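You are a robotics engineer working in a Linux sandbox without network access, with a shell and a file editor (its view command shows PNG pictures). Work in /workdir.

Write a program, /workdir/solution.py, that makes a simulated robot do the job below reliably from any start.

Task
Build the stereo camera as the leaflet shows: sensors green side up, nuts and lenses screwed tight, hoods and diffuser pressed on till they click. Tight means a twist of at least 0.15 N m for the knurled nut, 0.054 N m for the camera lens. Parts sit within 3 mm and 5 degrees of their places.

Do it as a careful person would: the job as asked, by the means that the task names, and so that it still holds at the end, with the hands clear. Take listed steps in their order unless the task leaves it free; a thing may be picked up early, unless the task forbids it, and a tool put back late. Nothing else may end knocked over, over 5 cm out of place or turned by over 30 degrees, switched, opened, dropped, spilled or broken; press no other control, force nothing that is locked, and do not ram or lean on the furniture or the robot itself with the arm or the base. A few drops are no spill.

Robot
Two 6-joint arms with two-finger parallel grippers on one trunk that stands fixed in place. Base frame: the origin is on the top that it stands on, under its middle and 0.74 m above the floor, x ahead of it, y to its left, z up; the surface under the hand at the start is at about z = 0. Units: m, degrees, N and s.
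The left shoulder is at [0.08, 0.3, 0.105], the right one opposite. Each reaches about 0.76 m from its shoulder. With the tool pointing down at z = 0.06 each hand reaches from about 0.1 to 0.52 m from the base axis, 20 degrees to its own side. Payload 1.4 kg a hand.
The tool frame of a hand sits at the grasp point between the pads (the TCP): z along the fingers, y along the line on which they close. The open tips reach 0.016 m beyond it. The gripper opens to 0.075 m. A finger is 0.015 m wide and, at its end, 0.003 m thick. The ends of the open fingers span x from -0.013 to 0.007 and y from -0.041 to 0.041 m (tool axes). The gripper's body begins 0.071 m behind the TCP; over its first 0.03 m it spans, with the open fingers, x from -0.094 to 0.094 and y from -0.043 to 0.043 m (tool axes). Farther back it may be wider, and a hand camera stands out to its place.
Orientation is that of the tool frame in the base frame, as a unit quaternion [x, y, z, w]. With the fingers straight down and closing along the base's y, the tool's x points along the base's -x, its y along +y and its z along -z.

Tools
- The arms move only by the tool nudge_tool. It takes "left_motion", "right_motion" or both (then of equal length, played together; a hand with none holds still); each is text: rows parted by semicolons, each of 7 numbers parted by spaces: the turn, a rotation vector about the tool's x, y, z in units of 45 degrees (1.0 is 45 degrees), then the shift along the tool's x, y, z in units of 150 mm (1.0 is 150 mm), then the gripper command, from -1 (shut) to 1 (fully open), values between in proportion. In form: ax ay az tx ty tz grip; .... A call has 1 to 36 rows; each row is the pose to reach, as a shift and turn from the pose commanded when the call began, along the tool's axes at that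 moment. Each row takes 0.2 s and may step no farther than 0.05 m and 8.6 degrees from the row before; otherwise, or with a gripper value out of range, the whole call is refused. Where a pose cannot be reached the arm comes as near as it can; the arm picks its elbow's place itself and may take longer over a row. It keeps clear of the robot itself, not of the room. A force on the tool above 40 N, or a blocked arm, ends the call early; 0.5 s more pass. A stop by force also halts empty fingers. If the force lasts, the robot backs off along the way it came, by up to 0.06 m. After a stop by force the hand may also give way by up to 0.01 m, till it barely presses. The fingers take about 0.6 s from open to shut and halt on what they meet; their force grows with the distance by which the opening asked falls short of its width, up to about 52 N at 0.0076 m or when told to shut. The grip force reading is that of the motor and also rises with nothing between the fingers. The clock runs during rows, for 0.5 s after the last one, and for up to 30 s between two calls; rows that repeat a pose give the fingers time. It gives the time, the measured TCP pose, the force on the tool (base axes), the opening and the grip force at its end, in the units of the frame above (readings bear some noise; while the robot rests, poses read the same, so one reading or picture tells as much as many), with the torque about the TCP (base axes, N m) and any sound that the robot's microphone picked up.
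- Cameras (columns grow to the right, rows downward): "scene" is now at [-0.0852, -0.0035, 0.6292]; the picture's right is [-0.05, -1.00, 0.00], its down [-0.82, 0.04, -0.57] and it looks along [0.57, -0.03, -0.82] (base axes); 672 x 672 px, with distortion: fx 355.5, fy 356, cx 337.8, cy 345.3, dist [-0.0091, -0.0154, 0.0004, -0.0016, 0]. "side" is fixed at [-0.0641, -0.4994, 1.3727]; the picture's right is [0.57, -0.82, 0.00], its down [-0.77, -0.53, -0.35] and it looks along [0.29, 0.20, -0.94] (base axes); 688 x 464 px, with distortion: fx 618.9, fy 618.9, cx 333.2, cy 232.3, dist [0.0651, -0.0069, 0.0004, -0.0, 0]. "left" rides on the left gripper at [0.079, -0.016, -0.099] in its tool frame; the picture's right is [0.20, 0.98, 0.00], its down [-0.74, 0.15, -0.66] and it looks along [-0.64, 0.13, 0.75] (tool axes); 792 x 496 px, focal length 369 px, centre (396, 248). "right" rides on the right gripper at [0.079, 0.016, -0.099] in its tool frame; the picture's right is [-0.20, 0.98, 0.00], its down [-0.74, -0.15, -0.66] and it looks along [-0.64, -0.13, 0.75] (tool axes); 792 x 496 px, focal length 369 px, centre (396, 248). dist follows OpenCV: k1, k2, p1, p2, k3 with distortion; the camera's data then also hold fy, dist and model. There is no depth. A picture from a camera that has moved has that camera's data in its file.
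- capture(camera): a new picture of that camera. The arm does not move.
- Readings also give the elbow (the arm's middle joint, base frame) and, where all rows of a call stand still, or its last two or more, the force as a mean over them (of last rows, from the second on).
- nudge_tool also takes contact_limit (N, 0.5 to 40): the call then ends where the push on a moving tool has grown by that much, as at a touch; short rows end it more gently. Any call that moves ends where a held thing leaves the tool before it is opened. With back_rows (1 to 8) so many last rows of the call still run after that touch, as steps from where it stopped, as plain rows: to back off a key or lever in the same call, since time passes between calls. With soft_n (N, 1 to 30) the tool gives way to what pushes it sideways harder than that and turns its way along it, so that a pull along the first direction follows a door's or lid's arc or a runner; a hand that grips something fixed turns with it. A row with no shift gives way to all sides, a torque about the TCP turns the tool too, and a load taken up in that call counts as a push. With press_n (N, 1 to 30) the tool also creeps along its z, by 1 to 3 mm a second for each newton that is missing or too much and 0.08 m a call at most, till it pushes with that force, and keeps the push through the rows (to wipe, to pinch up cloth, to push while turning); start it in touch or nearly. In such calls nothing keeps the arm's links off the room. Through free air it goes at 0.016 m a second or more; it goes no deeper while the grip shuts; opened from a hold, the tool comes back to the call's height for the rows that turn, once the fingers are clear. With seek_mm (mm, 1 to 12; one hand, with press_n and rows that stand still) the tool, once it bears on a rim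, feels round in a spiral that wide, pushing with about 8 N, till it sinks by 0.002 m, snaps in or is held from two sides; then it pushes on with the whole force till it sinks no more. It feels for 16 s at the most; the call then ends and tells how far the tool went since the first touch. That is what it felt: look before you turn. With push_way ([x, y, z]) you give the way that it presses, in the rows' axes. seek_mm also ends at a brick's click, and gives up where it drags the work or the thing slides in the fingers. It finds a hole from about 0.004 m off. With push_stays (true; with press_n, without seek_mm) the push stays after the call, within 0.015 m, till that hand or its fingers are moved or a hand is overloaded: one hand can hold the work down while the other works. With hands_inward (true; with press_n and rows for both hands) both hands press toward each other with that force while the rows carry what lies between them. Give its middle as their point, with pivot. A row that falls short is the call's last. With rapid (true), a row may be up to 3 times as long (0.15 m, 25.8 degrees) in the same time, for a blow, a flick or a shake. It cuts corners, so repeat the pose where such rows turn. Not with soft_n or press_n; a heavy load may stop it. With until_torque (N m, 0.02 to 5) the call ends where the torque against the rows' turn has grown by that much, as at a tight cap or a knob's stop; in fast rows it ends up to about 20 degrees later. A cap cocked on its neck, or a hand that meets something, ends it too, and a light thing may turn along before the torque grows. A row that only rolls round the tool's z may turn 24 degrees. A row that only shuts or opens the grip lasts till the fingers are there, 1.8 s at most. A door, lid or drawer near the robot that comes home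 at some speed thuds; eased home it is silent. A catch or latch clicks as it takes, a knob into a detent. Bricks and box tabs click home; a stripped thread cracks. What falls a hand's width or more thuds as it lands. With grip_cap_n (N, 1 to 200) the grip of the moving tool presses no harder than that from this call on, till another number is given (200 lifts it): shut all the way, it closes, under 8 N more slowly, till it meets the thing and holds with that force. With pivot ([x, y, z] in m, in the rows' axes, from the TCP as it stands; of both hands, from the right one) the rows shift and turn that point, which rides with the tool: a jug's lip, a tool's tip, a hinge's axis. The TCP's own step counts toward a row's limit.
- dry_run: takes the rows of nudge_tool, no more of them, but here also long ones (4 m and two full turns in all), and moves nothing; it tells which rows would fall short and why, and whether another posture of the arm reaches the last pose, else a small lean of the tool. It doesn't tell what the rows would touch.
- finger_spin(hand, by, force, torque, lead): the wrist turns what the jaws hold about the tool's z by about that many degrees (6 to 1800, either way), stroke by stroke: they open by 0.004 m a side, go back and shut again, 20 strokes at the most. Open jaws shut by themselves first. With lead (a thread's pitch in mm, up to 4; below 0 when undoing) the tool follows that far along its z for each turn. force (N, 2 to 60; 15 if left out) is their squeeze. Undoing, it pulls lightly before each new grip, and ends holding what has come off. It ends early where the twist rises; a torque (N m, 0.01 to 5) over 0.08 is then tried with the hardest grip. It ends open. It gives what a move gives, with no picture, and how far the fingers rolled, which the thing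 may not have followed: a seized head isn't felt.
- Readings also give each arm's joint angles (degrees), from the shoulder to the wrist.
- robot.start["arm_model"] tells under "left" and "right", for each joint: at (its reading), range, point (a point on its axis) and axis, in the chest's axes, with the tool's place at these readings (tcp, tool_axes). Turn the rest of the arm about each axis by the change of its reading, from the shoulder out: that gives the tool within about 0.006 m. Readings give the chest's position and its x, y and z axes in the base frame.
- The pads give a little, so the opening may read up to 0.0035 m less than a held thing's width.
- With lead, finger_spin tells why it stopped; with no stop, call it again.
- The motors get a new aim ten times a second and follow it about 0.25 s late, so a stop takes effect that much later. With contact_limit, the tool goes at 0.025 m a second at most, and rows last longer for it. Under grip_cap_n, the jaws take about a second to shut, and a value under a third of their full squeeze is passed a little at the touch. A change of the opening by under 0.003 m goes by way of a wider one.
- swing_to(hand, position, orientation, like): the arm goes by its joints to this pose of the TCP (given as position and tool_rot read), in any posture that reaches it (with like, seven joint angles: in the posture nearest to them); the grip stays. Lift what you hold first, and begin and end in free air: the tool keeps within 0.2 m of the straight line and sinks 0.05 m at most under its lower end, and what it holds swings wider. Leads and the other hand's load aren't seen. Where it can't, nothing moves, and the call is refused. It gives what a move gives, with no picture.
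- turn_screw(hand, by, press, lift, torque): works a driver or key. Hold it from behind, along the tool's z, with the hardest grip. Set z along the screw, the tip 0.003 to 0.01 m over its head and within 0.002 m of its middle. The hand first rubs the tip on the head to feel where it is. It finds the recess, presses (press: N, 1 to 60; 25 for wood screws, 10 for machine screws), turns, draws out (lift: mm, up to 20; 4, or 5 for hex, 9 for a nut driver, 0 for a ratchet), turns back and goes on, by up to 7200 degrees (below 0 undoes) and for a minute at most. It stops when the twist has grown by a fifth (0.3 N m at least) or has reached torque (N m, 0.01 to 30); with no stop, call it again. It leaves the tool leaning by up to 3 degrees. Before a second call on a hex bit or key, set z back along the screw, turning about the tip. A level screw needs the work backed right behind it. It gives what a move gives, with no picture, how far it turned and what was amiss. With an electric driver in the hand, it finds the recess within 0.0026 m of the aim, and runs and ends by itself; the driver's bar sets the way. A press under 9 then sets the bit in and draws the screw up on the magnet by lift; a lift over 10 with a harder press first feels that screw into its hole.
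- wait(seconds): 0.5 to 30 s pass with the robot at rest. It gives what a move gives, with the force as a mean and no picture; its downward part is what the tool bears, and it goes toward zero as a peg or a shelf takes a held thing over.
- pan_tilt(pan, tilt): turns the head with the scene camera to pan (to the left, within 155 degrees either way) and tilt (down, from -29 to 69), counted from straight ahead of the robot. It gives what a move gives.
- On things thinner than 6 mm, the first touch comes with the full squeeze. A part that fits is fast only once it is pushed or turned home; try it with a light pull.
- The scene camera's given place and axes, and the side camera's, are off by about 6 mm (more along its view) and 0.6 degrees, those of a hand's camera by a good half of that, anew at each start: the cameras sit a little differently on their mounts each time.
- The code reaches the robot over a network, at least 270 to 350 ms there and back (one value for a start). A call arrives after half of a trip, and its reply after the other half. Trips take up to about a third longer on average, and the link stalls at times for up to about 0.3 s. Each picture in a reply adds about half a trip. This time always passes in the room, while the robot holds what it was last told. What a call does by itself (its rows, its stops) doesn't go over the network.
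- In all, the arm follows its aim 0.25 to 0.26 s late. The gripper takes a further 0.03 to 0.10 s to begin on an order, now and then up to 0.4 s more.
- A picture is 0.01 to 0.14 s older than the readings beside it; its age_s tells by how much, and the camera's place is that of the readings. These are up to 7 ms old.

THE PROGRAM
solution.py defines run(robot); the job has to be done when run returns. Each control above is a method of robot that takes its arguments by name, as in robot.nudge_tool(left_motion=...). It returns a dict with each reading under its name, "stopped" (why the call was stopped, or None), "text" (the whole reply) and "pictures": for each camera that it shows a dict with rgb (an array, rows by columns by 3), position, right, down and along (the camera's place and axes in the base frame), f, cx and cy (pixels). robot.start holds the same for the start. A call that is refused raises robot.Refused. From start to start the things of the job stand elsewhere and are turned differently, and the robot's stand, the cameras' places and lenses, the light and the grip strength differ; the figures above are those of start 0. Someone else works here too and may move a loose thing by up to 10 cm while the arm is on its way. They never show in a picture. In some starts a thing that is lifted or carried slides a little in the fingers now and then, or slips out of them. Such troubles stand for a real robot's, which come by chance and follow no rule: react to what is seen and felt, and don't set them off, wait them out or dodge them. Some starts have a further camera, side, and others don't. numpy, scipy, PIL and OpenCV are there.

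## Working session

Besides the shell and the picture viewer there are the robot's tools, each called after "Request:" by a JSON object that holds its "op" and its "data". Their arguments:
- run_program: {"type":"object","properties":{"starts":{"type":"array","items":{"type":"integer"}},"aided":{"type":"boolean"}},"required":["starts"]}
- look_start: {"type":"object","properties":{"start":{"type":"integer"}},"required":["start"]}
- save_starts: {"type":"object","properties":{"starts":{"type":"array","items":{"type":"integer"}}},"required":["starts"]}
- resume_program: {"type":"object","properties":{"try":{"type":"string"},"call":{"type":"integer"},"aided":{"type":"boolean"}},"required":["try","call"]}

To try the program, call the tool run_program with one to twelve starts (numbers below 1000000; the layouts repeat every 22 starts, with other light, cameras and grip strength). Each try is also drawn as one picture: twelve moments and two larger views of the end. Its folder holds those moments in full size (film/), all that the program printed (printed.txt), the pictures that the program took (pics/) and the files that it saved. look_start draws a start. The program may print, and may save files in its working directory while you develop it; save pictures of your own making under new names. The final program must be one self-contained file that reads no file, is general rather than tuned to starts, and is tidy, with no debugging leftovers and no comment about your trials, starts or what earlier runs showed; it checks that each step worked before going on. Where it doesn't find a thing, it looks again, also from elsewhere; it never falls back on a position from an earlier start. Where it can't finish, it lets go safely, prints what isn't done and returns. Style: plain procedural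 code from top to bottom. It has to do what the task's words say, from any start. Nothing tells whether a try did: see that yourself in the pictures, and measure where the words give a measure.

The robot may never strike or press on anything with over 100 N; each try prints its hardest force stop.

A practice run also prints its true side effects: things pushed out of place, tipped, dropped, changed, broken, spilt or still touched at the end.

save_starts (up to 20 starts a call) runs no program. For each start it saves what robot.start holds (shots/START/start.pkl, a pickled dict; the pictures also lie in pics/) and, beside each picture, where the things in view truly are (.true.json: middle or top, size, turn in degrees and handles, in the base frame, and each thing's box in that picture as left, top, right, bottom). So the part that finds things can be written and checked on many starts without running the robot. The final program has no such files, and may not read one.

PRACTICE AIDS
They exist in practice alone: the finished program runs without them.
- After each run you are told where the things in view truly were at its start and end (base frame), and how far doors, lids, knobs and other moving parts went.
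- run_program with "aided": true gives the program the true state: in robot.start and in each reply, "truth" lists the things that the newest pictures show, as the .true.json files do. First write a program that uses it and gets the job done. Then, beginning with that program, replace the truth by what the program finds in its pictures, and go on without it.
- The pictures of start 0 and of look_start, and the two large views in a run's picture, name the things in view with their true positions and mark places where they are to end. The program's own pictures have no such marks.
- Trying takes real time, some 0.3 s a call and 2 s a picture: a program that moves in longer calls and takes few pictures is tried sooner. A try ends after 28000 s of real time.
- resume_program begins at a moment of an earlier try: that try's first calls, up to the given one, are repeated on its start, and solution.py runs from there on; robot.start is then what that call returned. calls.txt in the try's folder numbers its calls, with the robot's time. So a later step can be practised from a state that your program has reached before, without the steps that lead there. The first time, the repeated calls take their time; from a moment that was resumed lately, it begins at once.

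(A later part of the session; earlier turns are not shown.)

```bash
cd /workdir; cat src/j_handle.py src/hb_stray.py
```

```text
# ---------------------------------------------------------------- taking and leaving parts

def go_over(world, arm, poses, opening=None, way=UP):
    """Brings the hand to free air over poses, the innermost first; returns the way down to the outermost."""
    world.aim = arm, poses[0]
    make_way(world, arm)
    space = obstacles(world)
    down = ladder(space, arm, poses[-1], hand_points(arm, opening or arm.opening, arm.load), way)[::-1]
    if not down:
        raise NoWay("the place is out of reach")
    travel(world, space, arm, joints_at(arm, down[0]), opening, then=down[::4] + poses[::-1])
    return down[::-2][::-1]


def confirm(world, arm, thing):
    """Looks at a part from close by; if it is gone, and no other one is in sight, looks whether it has toppled."""
    view, place = look(world, arm), thing.spot.pose[:3, 3]
    observe(world, Record(**vars(view)), around=(place, 150))
    if thing.shot is not view.shot and any(thing is other for other in world.things):
        holds_up(world, view, thing)
    if not any(other.shot is view.shot for other in known(world, thing.kind)):
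        find_stray(world, view, thing.kind, place)


def approach(world, step, place):
    """Goes to a part and looks, till a plan holds on the spot; returns that plan and the poses down to it."""
    plan = None
    for _ in range(6):
        for kind in (world.work_kind, step.kind):
            if not known(world, kind):
                search(world, kind)
        last, plan = plan, plan_pick(world, step, place)
        down = go_over(world, plan.arm, plan.poses, plan.load.width + ROOM, -plan.poses[0][:3, 2])
        if last and last.arm is plan.arm and last.thing is plan.thing:
            return plan, down
        confirm(world, plan.arm, plan.thing)
    raise Setback(f"no {step.kind.name} was where it seemed to be")


def take_up(world, arm, load, thing, T):
    """Grips a thing that lies at T as load tells, and lifts it. For a thin one, the fingertips touch down."""
    kind, (grip, middle, clear) = load.kind, way_to(T, load)
    grip = raised(grip, -2.3 * (kind.height < 5))
    follow(world, arm, [clear], step=6)
    settle(world, arm, clear, within=1.5)
    follow(world, arm, [middle, grip @ pose(z=-4)], step=6)
    follow(world, arm, [grip], step=1.5)
    settle(world, arm, grip, within=1.0)
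    set_opening(world, arm, 0, grip_cap_n=200)
    view, support = look(world, arm), 0
    if abs(arm.opening - load.width + 1.5) < 3.5:
        sigma = part_sigma(kind, 2, (5 if astray(thing) else 0.7) * DEG)
        T, support, _ = fit_shape(view, kind.shape, T, sigma, search=6)
    if support < 0.45:
        set_opening(world, arm, max(arm.opening, load.width) + ROOM)
        raise Setback(f"the fingers did not shut on the {kind.name} as they should")
    arm.load = Record(kind=kind, width=load.width, pose=inverse(view.tool) @ T, support=support)
    forget(world, [thing] + [other for other in known(world, kind) if apart(other.spot.pose, T)[0] < 15])
    np.minimum(world.heights, kind.rest, out=world.heights, where=widened(heights_of([(kind.shape, T)]), 6) > 0)
    follow(world, arm, [raised(grip, 10)], step=4)
    upward = grip[2, 2] < -0.9 or map_at(heights_of(the_work(world)), T[:3, 3]) > 0
    rise(world, obstacles(world), arm, UP if upward else -grip[:3, 2])


def pick(world, step, place):
    """Takes a part up, unless it has fallen into its seat; returns the plan by which it did."""
    plan, down = approach(world, step, place)
    arm, thing = plan.arm, plan.thing
    follow(world, arm, down, step=12)
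    view = look(world, arm)
    T, support = refit(world, view, thing, 10)
    if support < 0.45:
        thing.trust -= 0.2
        raise Setback(f"the {step.kind.name} is not clear from close by")
    if (step.fix != "click" and apart(T, seat_of(world, step, place))[0] < 15 and in_seat(world, view, step, place, T)):
        forget(world, [thing])
        world.placed = True
    else:
        take_up(world, arm, plan.load, thing, T @ plan.turned)
    return plan


def let_go(world, arm, way=UP):
    """Opens the fingers and takes the hand out."""
    width, arm.load = arm.load.width, None
    set_opening(world, arm, width + ROOM)
    rise(world, obstacles(world), arm, way)


def find_load(arm, view):
    """Measures how the part sits in the fingers; it may have slid."""
    load, T = arm.load, view.tool @ arm.load.pose
    best = fit_shape(view, load.kind.shape, T, part_sigma(load.kind, 1, DEG), search=6)
    if best[1] < 0.85 * load.support:
        fits = [fit_shape(view, load.kind.shape, T, part_sigma(load.kind, 0.5, 0.5 * DEG))]
        for slide, tilt in itertools.product((0, 4, 8, 12), (0, -8, 8, -18, 18)):
            slid = pose(z=-slide) @ view.tool @ twist((0, 0, 0, 0, tilt * DEG, 0)) @ load.pose
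            fits.append(fit_shape(view, load.kind.shape, slid, part_sigma(load.kind, 3, 4 * DEG), search=10))
        for fit in fits:
            best = fit if fit[1] > best[1] + 0.03 else best
    if best[1] < 0.6 * load.support:
        return T
    load.pose = inverse(view.tool) @ best[0]
    return best[0]


def set_down(world, arm):
    """Sets the held part down on the table."""
    for _ in range(3):
        held, lie = arm.load.pose, lie_for(arm.load)
        poses = plan_drop(world, obstacles(world), arm, arm.load, lie)
        if poses is None:
            raise Setback("there is no room to set the part down")
        down = go_over(world, arm, [poses[0], raised(poses[0], 10)])
        find_load(arm, look(world, arm))
        if np.less(apart(held, arm.load.pose), (2.5, 5 * DEG)).all():
            break
    follow(world, arm, down, step=10)
    follow(world, arm, [raised(poses[0], 2), raised(poses[0], -4)], step=2)
    T = tool_pose(arm) @ arm.load.pose @ inverse(lie)
    T = pose(*T[:2, 3], 0, yaw_of(T)) @ lie
    world.things.append(Record(kind=arm.load.kind, spot=Record(pose=T), trust=1.0, shot=None))
    let_go(world, arm, -poses[0][:3, 2])


# ---------------------------------------------------------------- parts that have fallen or are missing

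def part_sigma(kind, place, angle):
    return place, place, place, angle, angle, 2 * angle if kind.period else 1e-3


def the_work(world):
    """The work's shape and pose, as a list of what may hide a part."""
    return [(work.kind.shape, work.spot.pose) for work in known(world, world.work_kind)[:1]]


def resting_on(view, kind, T, height):
    """T moved along the line of sight, till the part's lowest point is at a height."""
    sight = apply(T, (0, 0, kind.height / 2)) - view.pose[:3, 3]
    return pose(*sight * (height - heights_spanned(kind, T)[0]) / min(sight[2], -0.4 * length(sight))) @ T


def levelled(T):
    """T, made upright if it nearly is."""
    return pose(*T[:3, 3], yaw_of(T)) if T[2, 2] > np.cos(5 * DEG) else T


def refit(world, view, thing, search):
    """A known thing's pose as a view shows it, and the share of its edges that was found."""
    kind, T = thing.kind, thing.spot.pose
    if astray(thing):
        fits = [fit_shape(view, kind.shape, T, part_sigma(kind, 3, 6 * DEG), the_work(world), search=search)]
    else:
        fits = [fit_shape(view, kind.shape, resting_on(view, kind, T, rest), table_sigma(kind, 5, 1), search=search)
                for rest in sorted({kind.rest, 0}, reverse=True)]
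    T, support, _ = fits[-1] if fits[-1][1] > fits[0][1] + 0.1 else fits[0]
    return levelled(T), support


def attitudes(kind):
    """Ways in which a fallen part may lie, as turns about its middle."""
    tilts = (0, 15) if kind.radius > 50 else (0, 20, 40) if kind.height < 10 else (0, 25, 50, 72, 90, 110, 140, 180)
    yaws = np.arange(0, kind.period or 0.01, 4 * DEG if kind.radius > 50 else (15 if kind.height < 10 else 30) * DEG)
    return [pose(yaw=bearing) @ twist((0, 0, 0, 0, tilt * DEG, 0)) @ pose(0, 0, -kind.shape[0].z1 / 2, yaw - bearing)
            for tilt in tilts for yaw in yaws
            for bearing in np.linspace(0, 2 * np.pi, max(1, round(18 * np.sin(tilt * DEG))), endpoint=False)]


def edges_shown(world, view, kind, T):
    """The share of a part's outline that a view shows. Edges count once where they crowd, and little may be hidden."""
    _, pixels, normals = visible_edges(view, kind.shape, T, the_work(world))
    whole = len(np.unique(visible_edges(view, kind.shape, T)[1] // 5, axis=0))
    distinct = np.unique(pixels // 5, axis=0, return_index=True)[1]
    if len(distinct) < 15:
        return 0.0
    offsets, clear = nearest_edges(view, pixels[distinct], normals[distinct], 2)
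    return np.sum((np.abs(offsets) < 1.1) & (clear > 0.25)) / max(len(distinct), 0.85 * whole)


def holds_up(world, view, thing):
    """Whether a view shows a thing about where it is known to be; if not, it is given up."""
    T = refit(world, view, thing, 14)[0]
    if edges_shown(world, view, thing.kind, T) > 0.55:
        thing.spot, thing.shot = Record(pose=T), view.shot
    else:
        give_up(world, thing)
    return thing.shot is view.shot


def without_known(world, view, kind):
    """A copy of a view in which the known things are covered; of a plate, only what has the kind's colour."""
    view = cover(world, Record(**vars(view)))
    mask = np.uint8(view.covered)
    for thing in world.things:
        if project(view, thing.spot.pose[:3, 3])[1] > 50:
            T, support = refit(world, view, thing, 8)
            for e in thing.kind.shape if support > 0.6 or thing.trust > 0.7 else []:
                if thing.kind.radius < 50 or kind.colour in (e.top, e.side):
                    fill_solid(view, mask, apply(T if support > 0.6 else thing.spot.pose, corners_of(e, 1)))
    view.covered = mask > 0
    return view


def fit_stray(world, view, masked, kind, seed):
    """How well a part explains a blob, and in which pose, on the table or on another thing, it does so best."""
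    under = heights_of([(thing.kind.shape, thing.spot.pose) for thing in world.things if thing.trust > 0.5])
    under = widened(np.maximum(under, 16 * (from_above(view, likeness(view.tones, "wood")) > 0.5)), 20)
    pixel = project(view, np.r_[seed, kind.rest + 0.7 * kind.shape[0].z1])[0]
    middles = {z: on_level(view, pixel, z + min(kind.width, kind.height) / 2) for z in (0, 8, 16, 28, 42, 56)}
    levels = [z for z, middle in middles.items() if map_at(under, middle) >= z - 4]
    middle = middles[levels[(len(levels) - 1) // 2]]
    matches = match_colours(masked, kind, [pose(*middle) @ turned for turned in attitudes(kind)],
                            8 + 0.3 * kind.radius, clutter=0.9)
    best = 0.0, None
    for (colours, guess), z in itertools.product(matches[:12], levels):
        if colours > 0.35:
            T = fit_shape(view, kind.shape, resting_on(view, kind, guess, z), part_sigma(kind, 2, 10 * DEG),
                          the_work(world), reaches=(6, 4, 3, 2, 1.5))[0]
            T = resting_on(view, kind, T, 0) if z == 0 else T
            score = np.sqrt(match_colours(masked, kind, [T], 1, clutter=0.9)[0][0]) * edges_shown(world, view, kind, T)
            score += 0.03 * (z == 0) + 0.05 * (T[2, 2] > 0.99)
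            best = (score, levelled(T)) if score > best[0] else best
    return best


def find_stray(world, view, kind, place):
    """Looks in a view for an unknown part of a kind that lies in any way, first round a place; returns it or None."""
    masked = without_known(world, view, kind)
    seeds = [seed for seed in seeds_of(masked, kind) if length(np.r_[seed, 0] - view.pose[:3, 3]) < 450]
    fits = [fit_stray(world, view, masked, kind, seed) for seed in sorted(seeds, key=lambda s: length(s - place[:2]))[:5]]
    score, T = max(fits, key=lambda fit: fit[0], default=(0, None))
    if score < 0.55:
        return None
    forget(world, [other for other in world.things if other.trust < 0.7 and other.kind.radius < 50
                   and length((other.spot.pose - T)[:2, 3]) < kind.height + 10])
    world.things.append(Record(kind=kind, spot=Record(pose=T), trust=min(score, 1.0), shot=view.shot))
    return world.things[-1]


def look_at(world, arm, place, taken):
    """Takes a hand to where its camera sees a place from close by, from another side than those taken."""
    space, points, choices = obstacles(world), hand_points(arm, 75), []
    for yaw, pitch, distance in itertools.product(np.arange(0, 360, 20) * DEG, (-15, 0, 20), (190, 240, 300)):
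        T = tool_down(0, 0, 0, yaw, pitch * DEG)
        T = pose(*place - apply(T @ arm.mount, (0, -0.25 * distance, distance))) @ T
        if slack(joints_for(arm.hand, T)) > 6 * DEG:
            novelty = min([2] + [abs(wrap(yaw - other)) for other in taken])
            choices.append((distance / 100 + abs(pitch) / 50 + apart(tool_pose(arm), T)[1] / 4 - novelty, yaw, T))
    for _, yaw, T in sorted(choices, key=lambda choice: choice[0]):
        q = joints_at(arm, T)
        if slack(q) > 0 and intrusion(space, arm, q, points) <= 0:
            taken.append(yaw)
            travel(world, space, arm, q, 75)
            return look(world, arm)
    raise NoWay("there is no place to look from")


def make_way(world, arm):
    """Parks the other arm."""
    for other in world.arms.values():
        if other is not arm:
            park(world, other)


def look_near(world, gone):
    """Looks from several sides round the place where a part was last; True once two views show it."""
    gone.to_check, place, taken, found = False, np.r_[gone.place[:2], 15], [], None
    near, far = sorted(world.arms.values(), key=lambda arm: length(arm.reading[:3, 3] - place))
    for arm in [near] * 4 + [far] * 3:
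        with suppress(NoWay):
            make_way(world, arm)
            view = look_at(world, arm, found.spot.pose[:3, 3] if found else place, taken)
            if found and holds_up(world, view, found):
                break
            found = find_stray(world, view, gone.kind, place)
            observe(world, view, around=(place, 0))
    return found is not None


def search(world, kind):
    """Looks for a kind of thing till one is known: where it was, with the head, then with the hands all over."""
    places = [gone for gone in world.missed[::-1] if gone.kind is kind]
    if kind.name != world.work_kind.name and any(look_near(world, gone) for gone in places if gone.to_check):
        return
    for arm in world.arms.values():
        park(world, arm)
    look_round(world, (0, 50, 100, -50, -100))
    if not known(world, kind):
        look_behind_arms(world)
    unsure = map_points(without_slivers(obstacles(world).unknown, 10), 5)
    targets = np.vstack([np.c_[unsure, np.full(len(unsure), 10)], *[thing.spot.pose[:3, 3] for thing in world.things]])
    for arm in list(world.arms.values()) * 2:
        taken = []
        for _ in range(4):
            if known(world, kind):
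                return
            with suppress(NoWay):
                targets = targets[~look_from_aside(world, arm, targets, taken)]
                view = look(world, arm)
                if kind.name != world.work_kind.name:
                    find_stray(world, view, kind, places[0].place if places else view.pose[:3, 3])
                observe(world, view)
        park(world, arm)
    if not known(world, kind):
        raise Setback(f"no {kind.name} was found")
```

```bash
cd /workdir; cat dev/wrap.py dev/t_q.py dev/stub.py dev/sm.sh
```

```text
"""logging wrapper round core (development only)"""
import os
os.environ['OMP_NUM_THREADS']=os.environ['OPENBLAS_NUM_THREADS']='1'
from dv import *
import re,resource,core,gzip,traceback,glob,json
cv2.setNumThreads(1)
G=Record(setbacks=0,most=8,R=None,w=None,depth=0,stop=None)
def P(*a): print(f'[{G.R.n} {G.R.t:.0f}s]'+' '*G.depth,*a)
def f1(x): return '('+' '.join(f'{v:.1f}' for v in np.ravel(x))+')'
def hook(name,before=None,after=None):
    f=getattr(core,name)
    def g(*a,**k):
        if before: before(*a,**k)
        r=f(*a,**k)
        if after: after(r,*a,**k)
        return r
    setattr(core,name,g)
def ck(w,tag):
    r=w.robot; w.robot=None
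    with gzip.open(f'w{G.R.n}.pkl.gz','wb',1) as f: pickle.dump(w,f)
    w.robot=r
def restore(path,robot):
    w=pickle.load(gzip.open(path,'rb')); w.robot=robot; by={s.kind.name:s for s in core.STEPS}; w.to_do=[(by[s.kind.name],p) for s,p in w.to_do]
    vars(w).setdefault("missed",[]); vars(w).setdefault("clicked",False)
    for a in w.arms.values(): vars(a).setdefault('aim_is_exact',False)
    for t in w.things:
        if t.kind.name!='back plate': t.kind=core.KINDS[t.kind.name]
    return w
def things(w):
    out=[]
    for t in w.things:
        d=[(length((T-t.spot.pose)[:2,3]),k.name) for k,T in G.true]; e,nm=min(d) if d else (0,'')
        out.append(f"{t.kind.name.split()[-1][:4]}{t.trust*100:.0f}"+(f':{e:.0f}' if nm==t.kind.name and e<40 else f'@{t.spot.pose[0,3]:.0f},{t.spot.pose[1,3]:.0f}'))
    return ' '.join(out)
def tr(w,name):
    if not G.R.truth: return ''
    return ' '.join(f"T{f1(np.array(t['centre'])*1000)}y{t['yaw']:.0f}t{t['tilt']}" for t in tlist(G.R.truth) if NAMES.get(t['name'])==name)
def install():
    def b_build(w,step,place):
        G.w=w; G.collect=False; w.true=G.true
        ck(w,'')
        if G.stop and G.stop(w): raise SystemExit
        P('=====',step.kind.name,place,f'cpu{time.process_time():.0f}',time.strftime('%H:%M'))
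    hook('build_in',b_build)
    hook('look_round',None,lambda r,w,*a: P('round',things(w)))
    hook('survey',None,lambda r,w: P('surveyed',len(w.things),'of',len(G.true),things(w)))
    hook('map_room',None,lambda r,w,v: P('room wall',f'{np.arctan2(-w.solids[1][0,1],-w.solids[1][0,0])/DEG:.0f} {w.solids[1][0,3]:.0f}','leaflet',f1(w.leaflet[:2,3]),f'{yaw_of(w.leaflet)/DEG:.0f}'))
    hook('calibrate_arm',None,lambda r,w,a: P('calibrated',a.hand,f1(a.error[:10]/DEG),f1(a.error[10:13]),'mount',f1((a.mount-a.given_mount)[:3,3]),'misfit',f1(np.percentile(core.calibrate(w),[50,90,100]))))
    hook('observe',None,lambda r,w,v,**k: v.shot.owner.hand and P(' observe',v.shot.owner.hand,r,sum(t.shot is v.shot for t in w.things),'of',len(w.things)))
    hook('plan_pick',None,lambda p,w,s,pl: P(' plan',p.arm.hand,f'pitch {pitch_of(p.poses[0]):.0f} q6 {core.joints_at(p.arm,p.poses[0])[5]/DEG:.0f} w{p.load.width} cost {p.cost:.1f}',p.direct,f1(p.poses[0][:3,3]),f'trust {p.thing.trust:.2f}'))
    hook('take_up',None,lambda r,w,a,l,*p: P(' picked',f'open {a.opening:.1f} su {a.load.support:.2f}',f1(v6(inverse(l.pose)@a.load.pose))))
    def b_load(a,v): G.lp=a.load.pose
    def a_load(r,a,v):
        d=v6(inverse(G.lp)@a.load.pose)
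        if abs(d).max()>.9 or G.fit[1]<.7: P('  load',f1(d),f'su {G.fit[1]:.2f}')
    hook('find_load',b_load,a_load)
    def a_fit(r,v,shape,T,sigma,others=(),**k):
        G.fit=r; G.sus=G.sus+[r[1]]; caller=sys._getframe(2).f_code.co_name
        if v.shot.owner.hand and r[1]>.4:
            pickle.dump(dict(n=G.lastcap,caller=caller,shape=shape,T0=T,T=r[0],su=r[1],others=list(others),pose=v.pose,tool=v.tool,opening=v.opening,built=17-len(G.w.to_do) if G.w else 0),G.fits); G.fits.flush()
    hook('fit_shape',None,a_fit); G.sus=[]
    def b_work(w,v,o=()): G.sus=[]; k=core.known(w,w.work_kind); G.g=k[0].spot.pose if k else None
    def a_work(r,w,v,o=()):
        G.work=r; G.view=v
        if not G.quiet or max(G.sus)<.65: P('  work',f1(v6(inverse(G.g)@r)),f'su {max(G.sus):.2f}')
        G.sus=[]
    hook('find_work',b_work,a_work)
    G.quiet=False
    def state(a,seat): return f1(v6(inverse(seat)@core.tool_pose(a)@a.load.pose))+' F'+f1(a.force)
    def a_line(r,w,a,s,p): G.seat=r[0]; G.lift=s.lift; P('  lined',state(a,r[0]),f'sag {r[1]:.1f}')
    hook('line_up',None,a_line)
    hook('lower',None,lambda r,w,a,seat,h,st: h<G.lift and P(f'  lower {h:.1f}',state(a,G.seat),'aim',f1((inverse(G.seat)@seat)[:2,3])))
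    hook('set_down',lambda *a: P(' set down'))
    hook('search',lambda w,k: P(' search',k.name))
    def b_seen(*a): G.quiet=True
    def a_seen(r,w,a,s,p,h): G.quiet=False; P(f'  seen z {r[1]:.2f} su {max(G.sus):.2f}')
    hook('seen_in_seat',b_seen,a_seen)
    hook('plan_strokes',lambda w,*a: ck(w,''),lambda p,*a: P(' strokes',p.arm.hand,f'pitch {pitch_of(inverse(p.load.pose)):.0f} span {p.span/DEG:.0f}'))
    hook('stroke',None,lambda r,w,a,*x: P('   stroke',f'{r[0]/DEG:.0f}',r[1],'M',a.torque,f'open {a.opening:.1f}'))
    def b_held(*a): G.quiet=True
    def a_held(r,w,v,s,p,T):
        G.quiet=False; off=(inverse(G.work@pose(p,0,s.home+s.stop))@T)[:3,3]; ray=G.work[:3,:3].T@(T-G.view.pose)[:3,3]; ray/=length(ray)
        P('  held',r,f1(off),f'along {off@ray:.1f} across {length(np.cross(off,ray)):.1f}')
    hook('in_seat',b_held,a_held)
    hook('take_aim',None,lambda r,w,a,T: sys._getframe(2).f_code.co_name=='slide_home' and P('  felt',state(a,G.seat)))
    def show(T): return f1(T[:3,3])+f' tilt {np.arccos(np.clip(T[2,2],-1,1))/DEG:.0f}'
    hook('find_stray',None,lambda r,w,v,k,p: P('  stray',k.name,r and show(r.spot.pose)+f' {r.trust:.2f}',tr(w,k.name)))
    def a_shown(r,*a): G.shown=r
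    hook('edges_shown',None,a_shown)
    hook('holds_up',None,lambda r,w,v,t: P('  holds',r,f'{G.shown:.2f}',show(t.spot.pose)))
    hook('give_up',lambda w,t: t.trust>.6 and P('  gone',t.kind.name,show(t.spot.pose),f'{t.trust:.2f}'))
    def b_mark(w,*a): G.setbacks=0
    hook('mark_built',b_mark)
    if G.drops is not None:
        screw=core.screw_in
        core.screw_in=lambda w,s,p: s.kind.name=='nut' or screw(w,s,p)
    hook('recover',lambda w,n: ck(w,''))
    init=core.Setback.__init__
    def new(s,*a):
        G.setbacks+=1
        if G.setbacks>G.most: P('too many setbacks'); raise SystemExit
        init(s,*a); G.quiet=False; P('SETBACK',*a,[f.name for f in traceback.extract_stack()[:-1] if f.name!='g'][-5:])
    core.Setback.__init__=new
def pitch_of(T): return np.arccos(min(1,-T[2,2]))/DEG*(1 if T[2,0]<=1e-6 else -1)
def moved(r):
    if G.w is None or not G.w.to_do: return
    for t in tlist(r['truth']):
        c=np.array(t['centre'])*1000; seen=G.places.setdefault(t['name'],[]); d=[length(c-p) for p in seen]
        if d and min(d)<5: continue
        if NAMES.get(t['name'])==G.w.to_do[0][0].kind.name and min(length(c-1000*np.array(r[h+'_position'])) for h in SIDE)<45: continue
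        if len(seen)>=(1 if t['name'] not in NAMES else sum(len(s.places) for s in STEPS if s.kind.name==NAMES[t['name']]) or 1): P('  MOVED',t['name'],f1(c),'tilt',t.get('tilt'),'from',f1(seen[int(np.argmin(d))]))
        seen.append(c)
def force_drop(kw):
    w=G.w
    if not G.drops or w is None or not any(a.load for a in w.arms.values()) or 17-len(w.to_do) not in G.drops: return False
    a=[a for a in w.arms.values() if a.load][0]; key=a.hand+'_motion'; stack=[f.name for f in traceback.extract_stack()]; mode,u=G.drops[17-len(w.to_do)]
    if key not in kw or 'line_up' not in stack and 'find_way_in' not in stack: return False
    rows=kw[key].split(';')
    if mode<2 and ('travel' not in stack or 'rise' in stack or 'park' in stack or len(rows)<3): return False
    if mode==2 and 'find_way_in' not in stack: return False
    if mode==0: rows=rows[:max(3,int(len(rows)*(.3+.7*u)))]
    grip=(a.load.width+5)/37.5-1; rows=rows+[rows[-1]]*(mode>0); rows[-1]=' '.join(rows[-1].split()[:6]+[f'{grip:.3f}'])
    if mode==0: rows[-2]=' '.join(rows[-2].split()[:6]+[f'{grip:.3f}'])
    kw[key]=';'.join(rows[-36:]); a.grip=grip; del G.drops[17-len(w.to_do)]; P('DROP mode',mode); return True
class Log(Rec):
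    def __getattr__(s,k):
        f=getattr(s.r,k)
        def g(**kw):
            dropped=k=='nudge_tool' and force_drop(kw)
            r=f(**kw); s.n+=1; s.last=r
            if dropped: r=dict(r,stopped='(test) the held thing left the tool')
            if k=='dry_run':
                if 'fall short' in r['text']: P('   dry',re.sub(r'(, \d+)+','..',r['text'])[:150])
                return r
            s.t=r.get('time',s.t)
            if r.get('truth'):
                s.truth=r['truth']; moved(r)
                if G.collect:
                    for t in tlist(s.truth):
                        if t['name'] in NAMES and not any(length((tpose(t)[1]-T)[:2,3])<5 for k_,T in G.true): G.true.append(tpose(t))
            extra={a:b for a,b in r.items() if a not in s.start and a not in('taken','stops so far') and 'allow a turn' not in a and a not in('truth','pictures') and 'mean force' not in a and not a.startswith('stop')}
            if (r.get('stopped') or extra) and 'seek_mm' not in kw or 'gave up' in str(r.get('stopped')): P('   !!',k,str(r.get('stopped'))[:110],str(extra)[:200])
            if k=='nudge_tool' and 'until_torque' not in kw and kw.get('left_motion',kw.get('right_motion')).count(';')==2 and sys._getframe(3).f_code.co_name in('stroke',):
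                h='left' if 'left_motion' in kw else 'right'; P('   twist',r[h+'_wrist_torque'],r[h+'_opening'])
            if 'left_opening' in r: G.op=[r['left_opening'],r['right_opening']]
            if k=='capture': G.lastcap=s.n; G.caps.write(json.dumps([s.n,kw['camera'],*G.op])+'\n'); G.caps.flush()
            return r
        return g
def main(robot,resume=None,stop=None,body=None,drops=None):
    G.drops=drops; G.places={}
    tofile(); R=G.R=Log(robot); G.true=[]; G.collect=not resume; G.op=[robot.start['left_opening'],robot.start['right_opening']]; G.stop=stop; G.caps=open('caps.txt','w'); G.fits=open('fits.pkl','wb'); install()
    try:
        if resume:
            R.n=int(resume.split('/w')[-1].split('.')[0]); w=restore(resume,R); core.note(w,robot.start)
            if body: return body(w)
            core.new_world=lambda r: w; w.surveyed=True
        core.run(R)
    except SystemExit: pass
    except BaseException: traceback.print_exc(file=sys.stdout)
    P('end',f'cpu{time.process_time():.0f}')
"""offline planning for strays"""
from off import *
import core,random
rng=np.random.default_rng(1)
for run,n in [('032_start34',419),('032_start22',593)]:
  for name,tilt in [('lens',90),('spacer',90),('lens holder',90),('hood',90),('nut',180),('nut',35),('projector',90),('diffuser',90),('diffuser',180),('light filter',0),('front plate',0),('lens',180)]:
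    w,v=run_view(run,n); k=KINDS[name]; st=[s for s in STEPS if s.kind is k][0]; w.to_do=[(st,st.places[0])]; forget(w,known(w,k))
    sp=obstacles(w); bare=map_points((widened(np.float32((sp.wide>0)|(w.table==0)),30)==0),5); bare=bare[(bare[:,0]>150)&(bare[:,0]<480)&(abs(bare[:,1])<330)]
    T=pose(*bare[rng.integers(len(bare))],0,rng.uniform(0,6.3))@twist((0,0,0,0,tilt*DEG,0))@pose(yaw=np.pi/2*(name=='lens holder')); T=raised(T,-heights_spanned(k,T)[0])
    w.things.append(Record(kind=k,spot=Record(pose=T),trust=1,shot=None)); t0=time.time()
    try:
        p=plan_pick(w,st,st.places[0]); lie=lie_for(p.load); forget(w,[p.thing]); d=None if p.direct else plan_drop(w,obstacles(w,idle=True),p.arm,p.load,lie)
        print(name,tilt,T[:2,3],p.arm.hand,f'cost {p.cost:.1f} w{p.load.width} world pitch {wrap.pitch_of(p.poses[0]):.0f} tcp z {p.poses[0][2,3]:.1f}',p.direct,'lie',round(lie[2,2]),d and f'drop pitch {wrap.pitch_of(d[0]):.0f}',f'{time.time()-t0:.1f}s')
    except Setback as e: print(name,tilt,T[:2,3],e)
import sys
sys.path.insert(0,'/workdir/dev')
import wrap
def run(robot):
    wrap.main(robot)
#!/bin/bash
# summary of runs: setbacks and ends
for d in /workdir/runs/$1_start*; do echo "== $(basename $d) parts $(grep ===== $d/out.txt | awk '{print $4,$5,$6}' | sed 's/cpu.*//' | uniq | wc -l) pecks $(grep -c 'lower [0-9-]*\.[0-9]* ' $d/out.txt) $(tail -2 $d/out.txt | tr '\n' ' ' | cut -c1-110)"; awk '/=====/{s=$4" "$5} /SETBACK|Error/{print "   ",s,substr($0,1,'${2:-150}')}' $d/out.txt | head -${3:-9}; done
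```

```bash
cd /workdir; cat src/g_space.py src/d_motion.py
```

```text
# ---------------------------------------------------------------- room to move

CRUISE = 60.0  # an empty hand keeps this far from the table
CARRY = 20.0  # a part is carried this low, where nothing is in its way
LEVELS = (130, 100, 80, 60, 45, 30, 20, 10, 0)
TALL = 160.0  # the height assumed where no picture tells
OUTWARD = (40, 20, 0, -20, 60, 80)  # bearings for a parked arm, in degrees


def finger_cloud():
    """Points on the +y finger and its carriage, counted from its pad."""
    points = []
    for z in (TIP, 12.8, 6, 0, -6, -12.6, -20, -28, -35, -50, -71):
        back = np.interp(-z, (-TIP, -12.8, 35, 50), (0, -6.6, -49, -94))
        thickness = np.interp(-z, (-TIP, 12.6, 50), (2.7, 7.5, 27))
        points += [(x, y, z) for x in np.linspace(back, 6.4, 3 + int(-back / 11)) for y in (0, thickness)]
    return np.array(points)


FINGER_CLOUD = finger_cloud()
HAND_BODY = np.mgrid[-94:6:4j, -43:43:3j, -95:-71:2j].reshape(3, -1).T
HAND_CAMERA = np.mgrid[-12:12:3j, -12:12:3j, -22:0:2j].reshape(3, -1).T


def hand_points(arm, opening, load=None):
    """Points on a hand and on what it holds, in the tool's frame."""
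    points = [(FINGER_CLOUD + (0, opening / 2, 0)) * (1, side, 1) for side in (-1, 1)]
    points += [HAND_BODY, apply(arm.mount, HAND_CAMERA)]
    if load:
        points.append(apply(load.pose, outline(load.kind.shape, np.array([1e3, 0, 1e3]), 14)[:, :3]))
    return np.vstack(points)


def new_map(value=0.0):
    return np.full(MAP_SIZE[::-1], value, np.float32)


def map_at(image, points):
    column, row = np.clip(np.round(to_cells(points)).astype(int), 0, np.array(MAP_SIZE) - 1).T
    return image[row, column]


def map_points(mask, step=1):
    return np.argwhere(mask[::step, ::step])[:, ::-1] * step * CELL + MAP_CORNER


def widened(image, margin):
    return cv2.dilate(image, cv2.getStructuringElement(cv2.MORPH_ELLIPSE, (2 * int(margin / CELL) + 1,) * 2))


def without_slivers(image, width):
    return cv2.morphologyEx(np.float32(image), cv2.MORPH_OPEN, np.ones((int(width / CELL) | 1,) * 2))


def carve(world, view):
    """Lowers the map of heights to the lines along which a view shows bare table, a wooden rest or a flat part."""
    bare, wood = (np.uint8(likeness(view.tones, colour) * ~view.covered > 0.5) for colour in ("table", "wood"))
    low = cv2.morphologyEx(bare | np.uint8(without_slivers(wood, 6)), cv2.MORPH_CLOSE, np.ones((3, 3)))
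    bare = cv2.erode(bare, np.ones((2, 2)))
    for thing in world.things:
        if thing.kind.height < 10:
            fill_solid(view, low, apply(thing.spot.pose, corners_of(thing.kind.shape[0], 2)))
    for z in LEVELS:
        if z < view.pose[2, 3] - 40:
            clear = from_above(view, low * ~view.covered if z >= 30 else bare, z) > 0.5
            np.minimum(world.heights, z, out=world.heights, where=clear)


def map_room(world, views):
    """Finds the table top, and the planes that bound the wall and the leaflet before it."""
    patches = np.uint8(without_slivers(world.heights == 0, 30))
    _, labels, stats, _ = cv2.connectedComponentsWithStats(patches)
    largest = labels == 1 + stats[1:, cv2.CC_STAT_AREA].argmax()
    corners = cv2.boxPoints(cv2.minAreaRect(np.float32(map_points(largest))))
    world.table = new_map()
    fill_hull(world.table, to_cells(corners), 1)
    wall = find_wall(views, corners)
    world.leaflet = find_leaflet(views, wall)
    faces = [(-0.866, 0, 0.5, 0), (0.99, 0, 0.139, -183), (0, 1, 0, -210), (0, -1, 0, -210), (0, 0, 1, -257)]
    world.solids = [faces @ inverse(world.leaflet), [(-1, 0, 0, 10)] @ inverse(wall)]


def heights_of(placed):
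    """A map of the heights of shapes, each given with its pose."""
    heights = new_map()
    solids = [apply(T, corners_of(e)) for shape, T in placed for e in shape if e.z1 > e.z0]
    for corners in sorted(solids, key=lambda corners: corners[:, 2].max()):
        fill_hull(heights, to_cells(corners), corners[:, 2].max())
    return heights


def obstacles(world, without=None, idle=False):
    """What is in the way: height maps with a tight and a wide margin, and a map of unknown things.

    With idle, each arm reckons with the other one as parked.
    """
    feet = [(ARM_FEET + [rod(0, 0, 0, 20, 60, ANY)], pose())]
    things = [(thing.kind.shape, thing.spot.pose) for thing in world.things]
    explained = heights_of(feet + things + [([rod(60, y, 0, 1, 62, ANY) for y in (-300, 300)], pose())])
    fill_hull(explained, to_cells(apply(world.leaflet, LEAFLET)), 1)
    unknown = without_slivers(world.heights * world.table * (widened(explained, 6) == 0), 6)
    known = heights_of(feet + [placed for placed, thing in zip(things, world.things) if thing is not without])
    postures = [arm.rest if idle else joints_for(arm.hand, arm.reading) for arm in world.arms.values()]
    others = [np.vstack([MAST, robot_balls(hand, q)]) for hand, q in zip(world.arms, postures)]
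    return Record(tight=widened(np.maximum(known, without_slivers(unknown * (unknown > 45), 14)), 2),
                  wide=widened(np.maximum(known, unknown), 14), unknown=unknown,
                  solids=world.solids, others=dict(zip(world.arms, others[::-1])), failed=world.failed)


def lack_of_height(space, arm, balls):
    """How far balls (x, y, z, radius) must rise to travel safely."""
    floor = CARRY if arm.load else CRUISE
    return (np.maximum(map_at(space.wide, balls) + 18, floor) - balls[:, 2] + balls[:, 3]).max()


def hand_balls(arm, q, points):
    return np.c_[apply(true_chain(arm, q, gravity_load(arm.hand, q))[0], points), np.zeros(len(points))]


def intrusion(space, arm, q, points, tight=False):
    """How deep the arm at these readings, with these points on its hand, reaches into anything."""
    hand, links = hand_balls(arm, q, points), arm_balls(arm.hand, q)
    balls = np.vstack([hand, links[4:]])
    if tight:
        depths = [(map_at(space.tight, balls) - 0.5 - balls[:, 2] + balls[:, 3]).max()]
    else:
        depths = [lack_of_height(space, arm, balls)]
    depths += [((5 if tight else 18) + balls[:, 3] - (balls[:, :3] @ faces[:, :3].T + faces[:, 3]).max(1)).max()
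               for faces in space.solids]
    for some, others, margin in ((balls[::-3], space.others[arm.hand], 0), (hand, links[:8], 2)):
        gaps = length(some[:, None, :3] - others[:, :3]) - some[:, 3:] - others[:, 3]
        depths.append(margin + (0 if tight else 12) - gaps.min())
    return max(depths)


def ladder(space, arm, T, points, way=UP):
    """Poses from T out along a way, leaned where the arm is short, till the hand is above everything."""
    poses = []
    for distance in np.arange(0, 200, 5):
        U = within_reach(arm, pose(*distance * way) @ T)
        if U is None:
            break
        poses.append(U)
        if lack_of_height(space, arm, np.c_[apply(U, points), np.zeros(len(points))]) <= 0:
            break
    return poses


def rise(world, space, arm, way=UP):
    """Lifts the hand till it is above everything."""
    poses = ladder(space, arm, true_pose(arm, arm.command), hand_points(arm, arm.opening, arm.load), way)
    if len(poses) > 1:
        follow(world, arm, poses[:0:-2][::-1])


def by_joints(hand, stations, step):
    """Joint angles from station to station, by which the tool moves about step at a time."""
    out = [stations[0]]
    for a, b in zip(stations, stations[1:]):
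        fine = [chain(hand, q)[0] for q in np.linspace(a, b, 9)]
        distance, turned = np.max([apart(A, B) for A, B in zip(fine, fine[1:])], axis=0) * 8
        out += list(np.linspace(a, b, 2 + int(max(distance / step, turned / (7 * DEG))))[1:])
    return out


def low_routes(space, arm, start, goal, points):
    """Ways on which a held part keeps close over what lies under it, the lowest and shortest first."""
    middle, choices = chain(arm.hand, (start + goal) / 2)[0], []
    aside = min(70, 0.3 * apart(chain(arm.hand, start)[0], chain(arm.hand, goal)[0])[0])
    for x, y in np.mgrid[-2:3, -2:3].reshape(2, -1).T * aside if aside > 20 else [(0, 0)]:
        via = joints_for(arm.hand, pose(x, y) @ middle)
        if slack(via) > 0:
            way = by_joints(arm.hand, [start, via, goal], 18)
            lacks = np.array([lack_of_height(space, arm, hand_balls(arm, q, points)) for q in way])
            apart_by = np.abs(np.subtract.outer(*[range(len(way))] * 2))
            lacks = (lacks - 15 * np.maximum(apart_by - 1, 0)).max(1)
            poses = [raised(chain(arm.hand, q)[0], lack + 1) for q, lack in zip(way, lacks)]
            choices.append((sum(T[2, 3] for T in poses), poses))
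    for _, poses in sorted(choices, key=lambda choice: choice[0])[:8]:
        yield [joints_for(arm.hand, T) for T in poses] + [goal]


def high_routes(hand, start, goal):
    """Ways between two sets of joint angles, the shortest detours first."""
    def drawn_in(q, share, roll):
        return np.r_[q[:5] + share * np.r_[0, DEG * np.array([-20, 20, -8, 0]) - q[1:5]], roll]

    detours = [[]] + [[q - (0, lift * DEG, 0, 0, 0, 0) for q in (start, goal)] for lift in (3, 7, 14)]
    detours += [[drawn_in(start, share, first), drawn_in(goal, share, second)]
                for share in (0.3, 0.6, 1.0) for first, second in ((start[5], goal[5]), (0, 0))]
    random = np.random.default_rng(0)
    detours += [[drawn_in(q, random.uniform(0, 1), random.uniform(-1.6, 1.6)) + random.normal(0, 12 * DEG, 6)
                 for q in (start, goal)] for _ in range(40)]
    for stations in detours:
        yield by_joints(hand, [start, *stations, goal], 34)


def routes(space, arm, goal, points):
    """Free ways to the goal's joint angles. Next to its ends, a way may be as narrow as they are."""
    start, narrow = joints_for(arm.hand, arm.command), []
    ends = np.maximum([intrusion(space, arm, q, points) for q in (start, goal)], 0)
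    for ways in (low_routes(space, arm, start, goal, points) if arm.load else [], high_routes(arm.hand, start, goal)):
        for way in ways:
            if min(slack(q) for q in way) < min(0, slack(start)):
                continue
            places = np.array([chain(arm.hand, q)[0][:3, 3] for q in way])
            allowed = 2 + (ends * (length(places[:, None] - places[[0, -1]]) < 80)).max(1)
            depths = np.array([intrusion(space, arm, q, points) for q in way])
            if (depths <= allowed).all():
                yield way
            elif (depths <= allowed + 10).all():
                narrow.append((np.maximum(depths - allowed, 0).sum(), way))
    yield from (way for _, way in sorted(narrow, key=lambda choice: choice[0])[:4])


def travel(world, space, arm, goal, opening=None, then=()):
    """Takes the hand up and over to the goal's joint angles, if the robot also admits the poses to follow then."""
    rise(world, space, arm)
    if not arm.aim_is_exact:
        take_aim(world, arm, arm.command)
    after = [reading_for(arm, T) for T in then]
    for way in routes(space, arm, goal, hand_points(arm, max(arm.opening, opening or 0), arm.load)):
        commands = [chain(arm.hand, q)[0] for q in way]
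        admitted = admits(world, arm, commands + after)
        if admitted == len(commands + after):
            if not play(world, arm, commands, opening):
                raise Setback("the arm was stopped on its way")
            return
        if admitted >= len(commands) - 1:
            break
    raise NoWay("no free way was found")


def park(world, arm, bearings=OUTWARD, lean=-18):
    """Raises an arm out of the way, turned outward as far as there is room."""
    space, points = obstacles(world), hand_points(arm, 75)
    postures = [DEG * np.array([SIDE[arm.hand] * bearing, lean, -44 - 0.45 * lean, -8, 0, 0]) for bearing in bearings]
    arm.rest = min(postures, key=lambda q: max(0, intrusion(space, arm, q, points)))
    if np.abs(joints_for(arm.hand, arm.command) - arm.rest).max() > 3 * DEG:
        travel(world, space, arm, arm.rest)


# ---------------------------------------------------------------- moving

def note(world, reply):
    """Keeps the readings of a reply."""
    for hand, arm in world.arms.items():
        arm.reading = frame(Rotation.from_quat(reply[hand + "_tool_rot"]).as_matrix(),
                            1000 * np.array(reply[hand + "_position"]))
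        arm.joints = list(reply[hand + "_joint angles"])
        arm.opening = 1000 * reply[hand + "_opening"]
        arm.force = np.array(reply[hand + "_ft_force"])
        arm.torque = np.array(reply[hand + "_wrist_torque"])
    if "snap" in str(reply.get("heard")):
        world.clicked = any(step.fix == "click" for step, _ in world.to_do[:1])
    return reply


def tool_pose(arm):
    return true_pose(arm, arm.reading)


def straight(A, B, step=40.0, angle=7.5 * DEG):
    """Poses on the straight way from A to B, without A."""
    distance, turned = apart(A, B)
    count = max(1, int(np.ceil(max(distance / step, turned / angle))))
    rotation = untwist(inverse(A) @ B)[3:]
    return [frame(A[:3, :3] @ turn(rotation * t), A[:3, 3] + t * (B[:3, 3] - A[:3, 3]))
            for t in np.arange(1, count + 1) / count]


def motion(arm, commands):
    """The robot's rows for commanded poses."""
    rows, last = [], np.zeros(3)
    for T in commands:
        shift, rotation = np.split(untwist(inverse(arm.command) @ T), 2)
        last = rotation if length(rotation - last) < np.pi else rotation * (1 - 2 * np.pi / length(rotation))
        rows.append(" ".join(f"{v:.6f}" for v in (*last / (45 * DEG), *shift / 150, arm.grip)))
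    return {arm.hand + "_motion": "; ".join(rows)}


def admits(world, arm, commands):
    """How many of these poses the robot says that it can pass without meeting itself."""
    some = np.unique(np.linspace(len(commands) - 1, 0, 36).round().astype(int))
    text = world.robot.dry_run(**motion(arm, [commands[k] for k in some]))["text"]
    meeting = re.search(r"row (\d+): the arm would meet", text)
    return some[int(meeting[1]) - 1] if meeting else len(commands)


def play(world, arm, commands, opening=None, step=40.0, **options):
    """Moves the tool through commanded poses, by at most step a row. False if it was stopped."""
    if opening is not None:
        arm.grip = np.clip(opening / 37.5 - 1, -1, 1)
    angle = (22 if options.get("rapid") else 8) * DEG
    poses = [T for A, B in zip([arm.command, *commands], commands) for T in straight(A, B, step, angle)]
    for first in range(0, len(poses), 36):
        reply = note(world, world.robot.nudge_tool(**motion(arm, poses[first:first + 36]), **options))
        stopped = bool(reply["stopped"]) or any("out of reach" in key for key in reply)
        arm.command = poses[first:first + 36][-1]
        if stopped:
            for either in world.arms.values():
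                either.command, either.aim_is_exact = either.reading, False
        if arm.load and (arm.opening < arm.load.width - 6 or "left the tool" in str(reply["stopped"])):
            world.lost, arm.load = Record(kind=arm.load.kind, pose=tool_pose(arm) @ arm.load.pose), None
            play(world, arm, [arm.command] * 3)
            raise Setback("the part left the fingers")
        if stopped:
            return False
    return True


def follow(world, arm, poses, **options):
    """Moves the tool through true poses."""
    if not play(world, arm, [reading_for(arm, T) for T in poses], **options):
        raise Setback("the arm was stopped on its way")


def settle(world, arm, goal, within=0.6, tries=3):
    """Shakes off the joints' friction till the fingertips stand over where they do at the goal."""
    command, wanted = arm.command, reading_for(arm, goal)
    for attempt in range(tries):
        if length((apply(arm.reading, (0, 0, TIP)) - apply(wanted, (0, 0, TIP)))[:2]) < within:
            break
        lack = untwist(inverse(arm.reading) @ wanted) * (1 + 0.4 * attempt)
        play(world, arm, [command @ twist(lack)] * 2 + [command])


def set_opening(world, arm, opening, **options):
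    play(world, arm, [arm.command], opening, **options)


def take_aim(world, arm, T):
    """Makes T, which lies close by, the commanded pose. After a stop, readings tell that pose only roughly."""
    arm.command, arm.aim_is_exact = T, True
    note(world, world.robot.swing_to(hand=arm.hand, position=list(T[:3, 3] / 1000), like=arm.joints,
                                     orientation=list(Rotation.from_matrix(T[:3, :3]).as_quat())))


def leaned(hand, T, angle):
    """T leaned forward about the TCP, away from the arm's base."""
    out = (T[:3, 3] - T[:3, :3] @ WRIST_TO_TCP - arm_base(hand))[:2]
    return frame(turn(angle * np.r_[out[1], -out[0], 0] / length(out)) @ T[:3, :3], T[:3, 3])


def within_reach(arm, T):
    """T, leaned forward as little as lets the arm get there; None if that does not help."""
    for angle in np.arange(0, 36, 3) * DEG:
        if slack(joints_at(arm, leaned(arm.hand, T, angle))) > 0:
            return leaned(arm.hand, T, angle)
    return None
```

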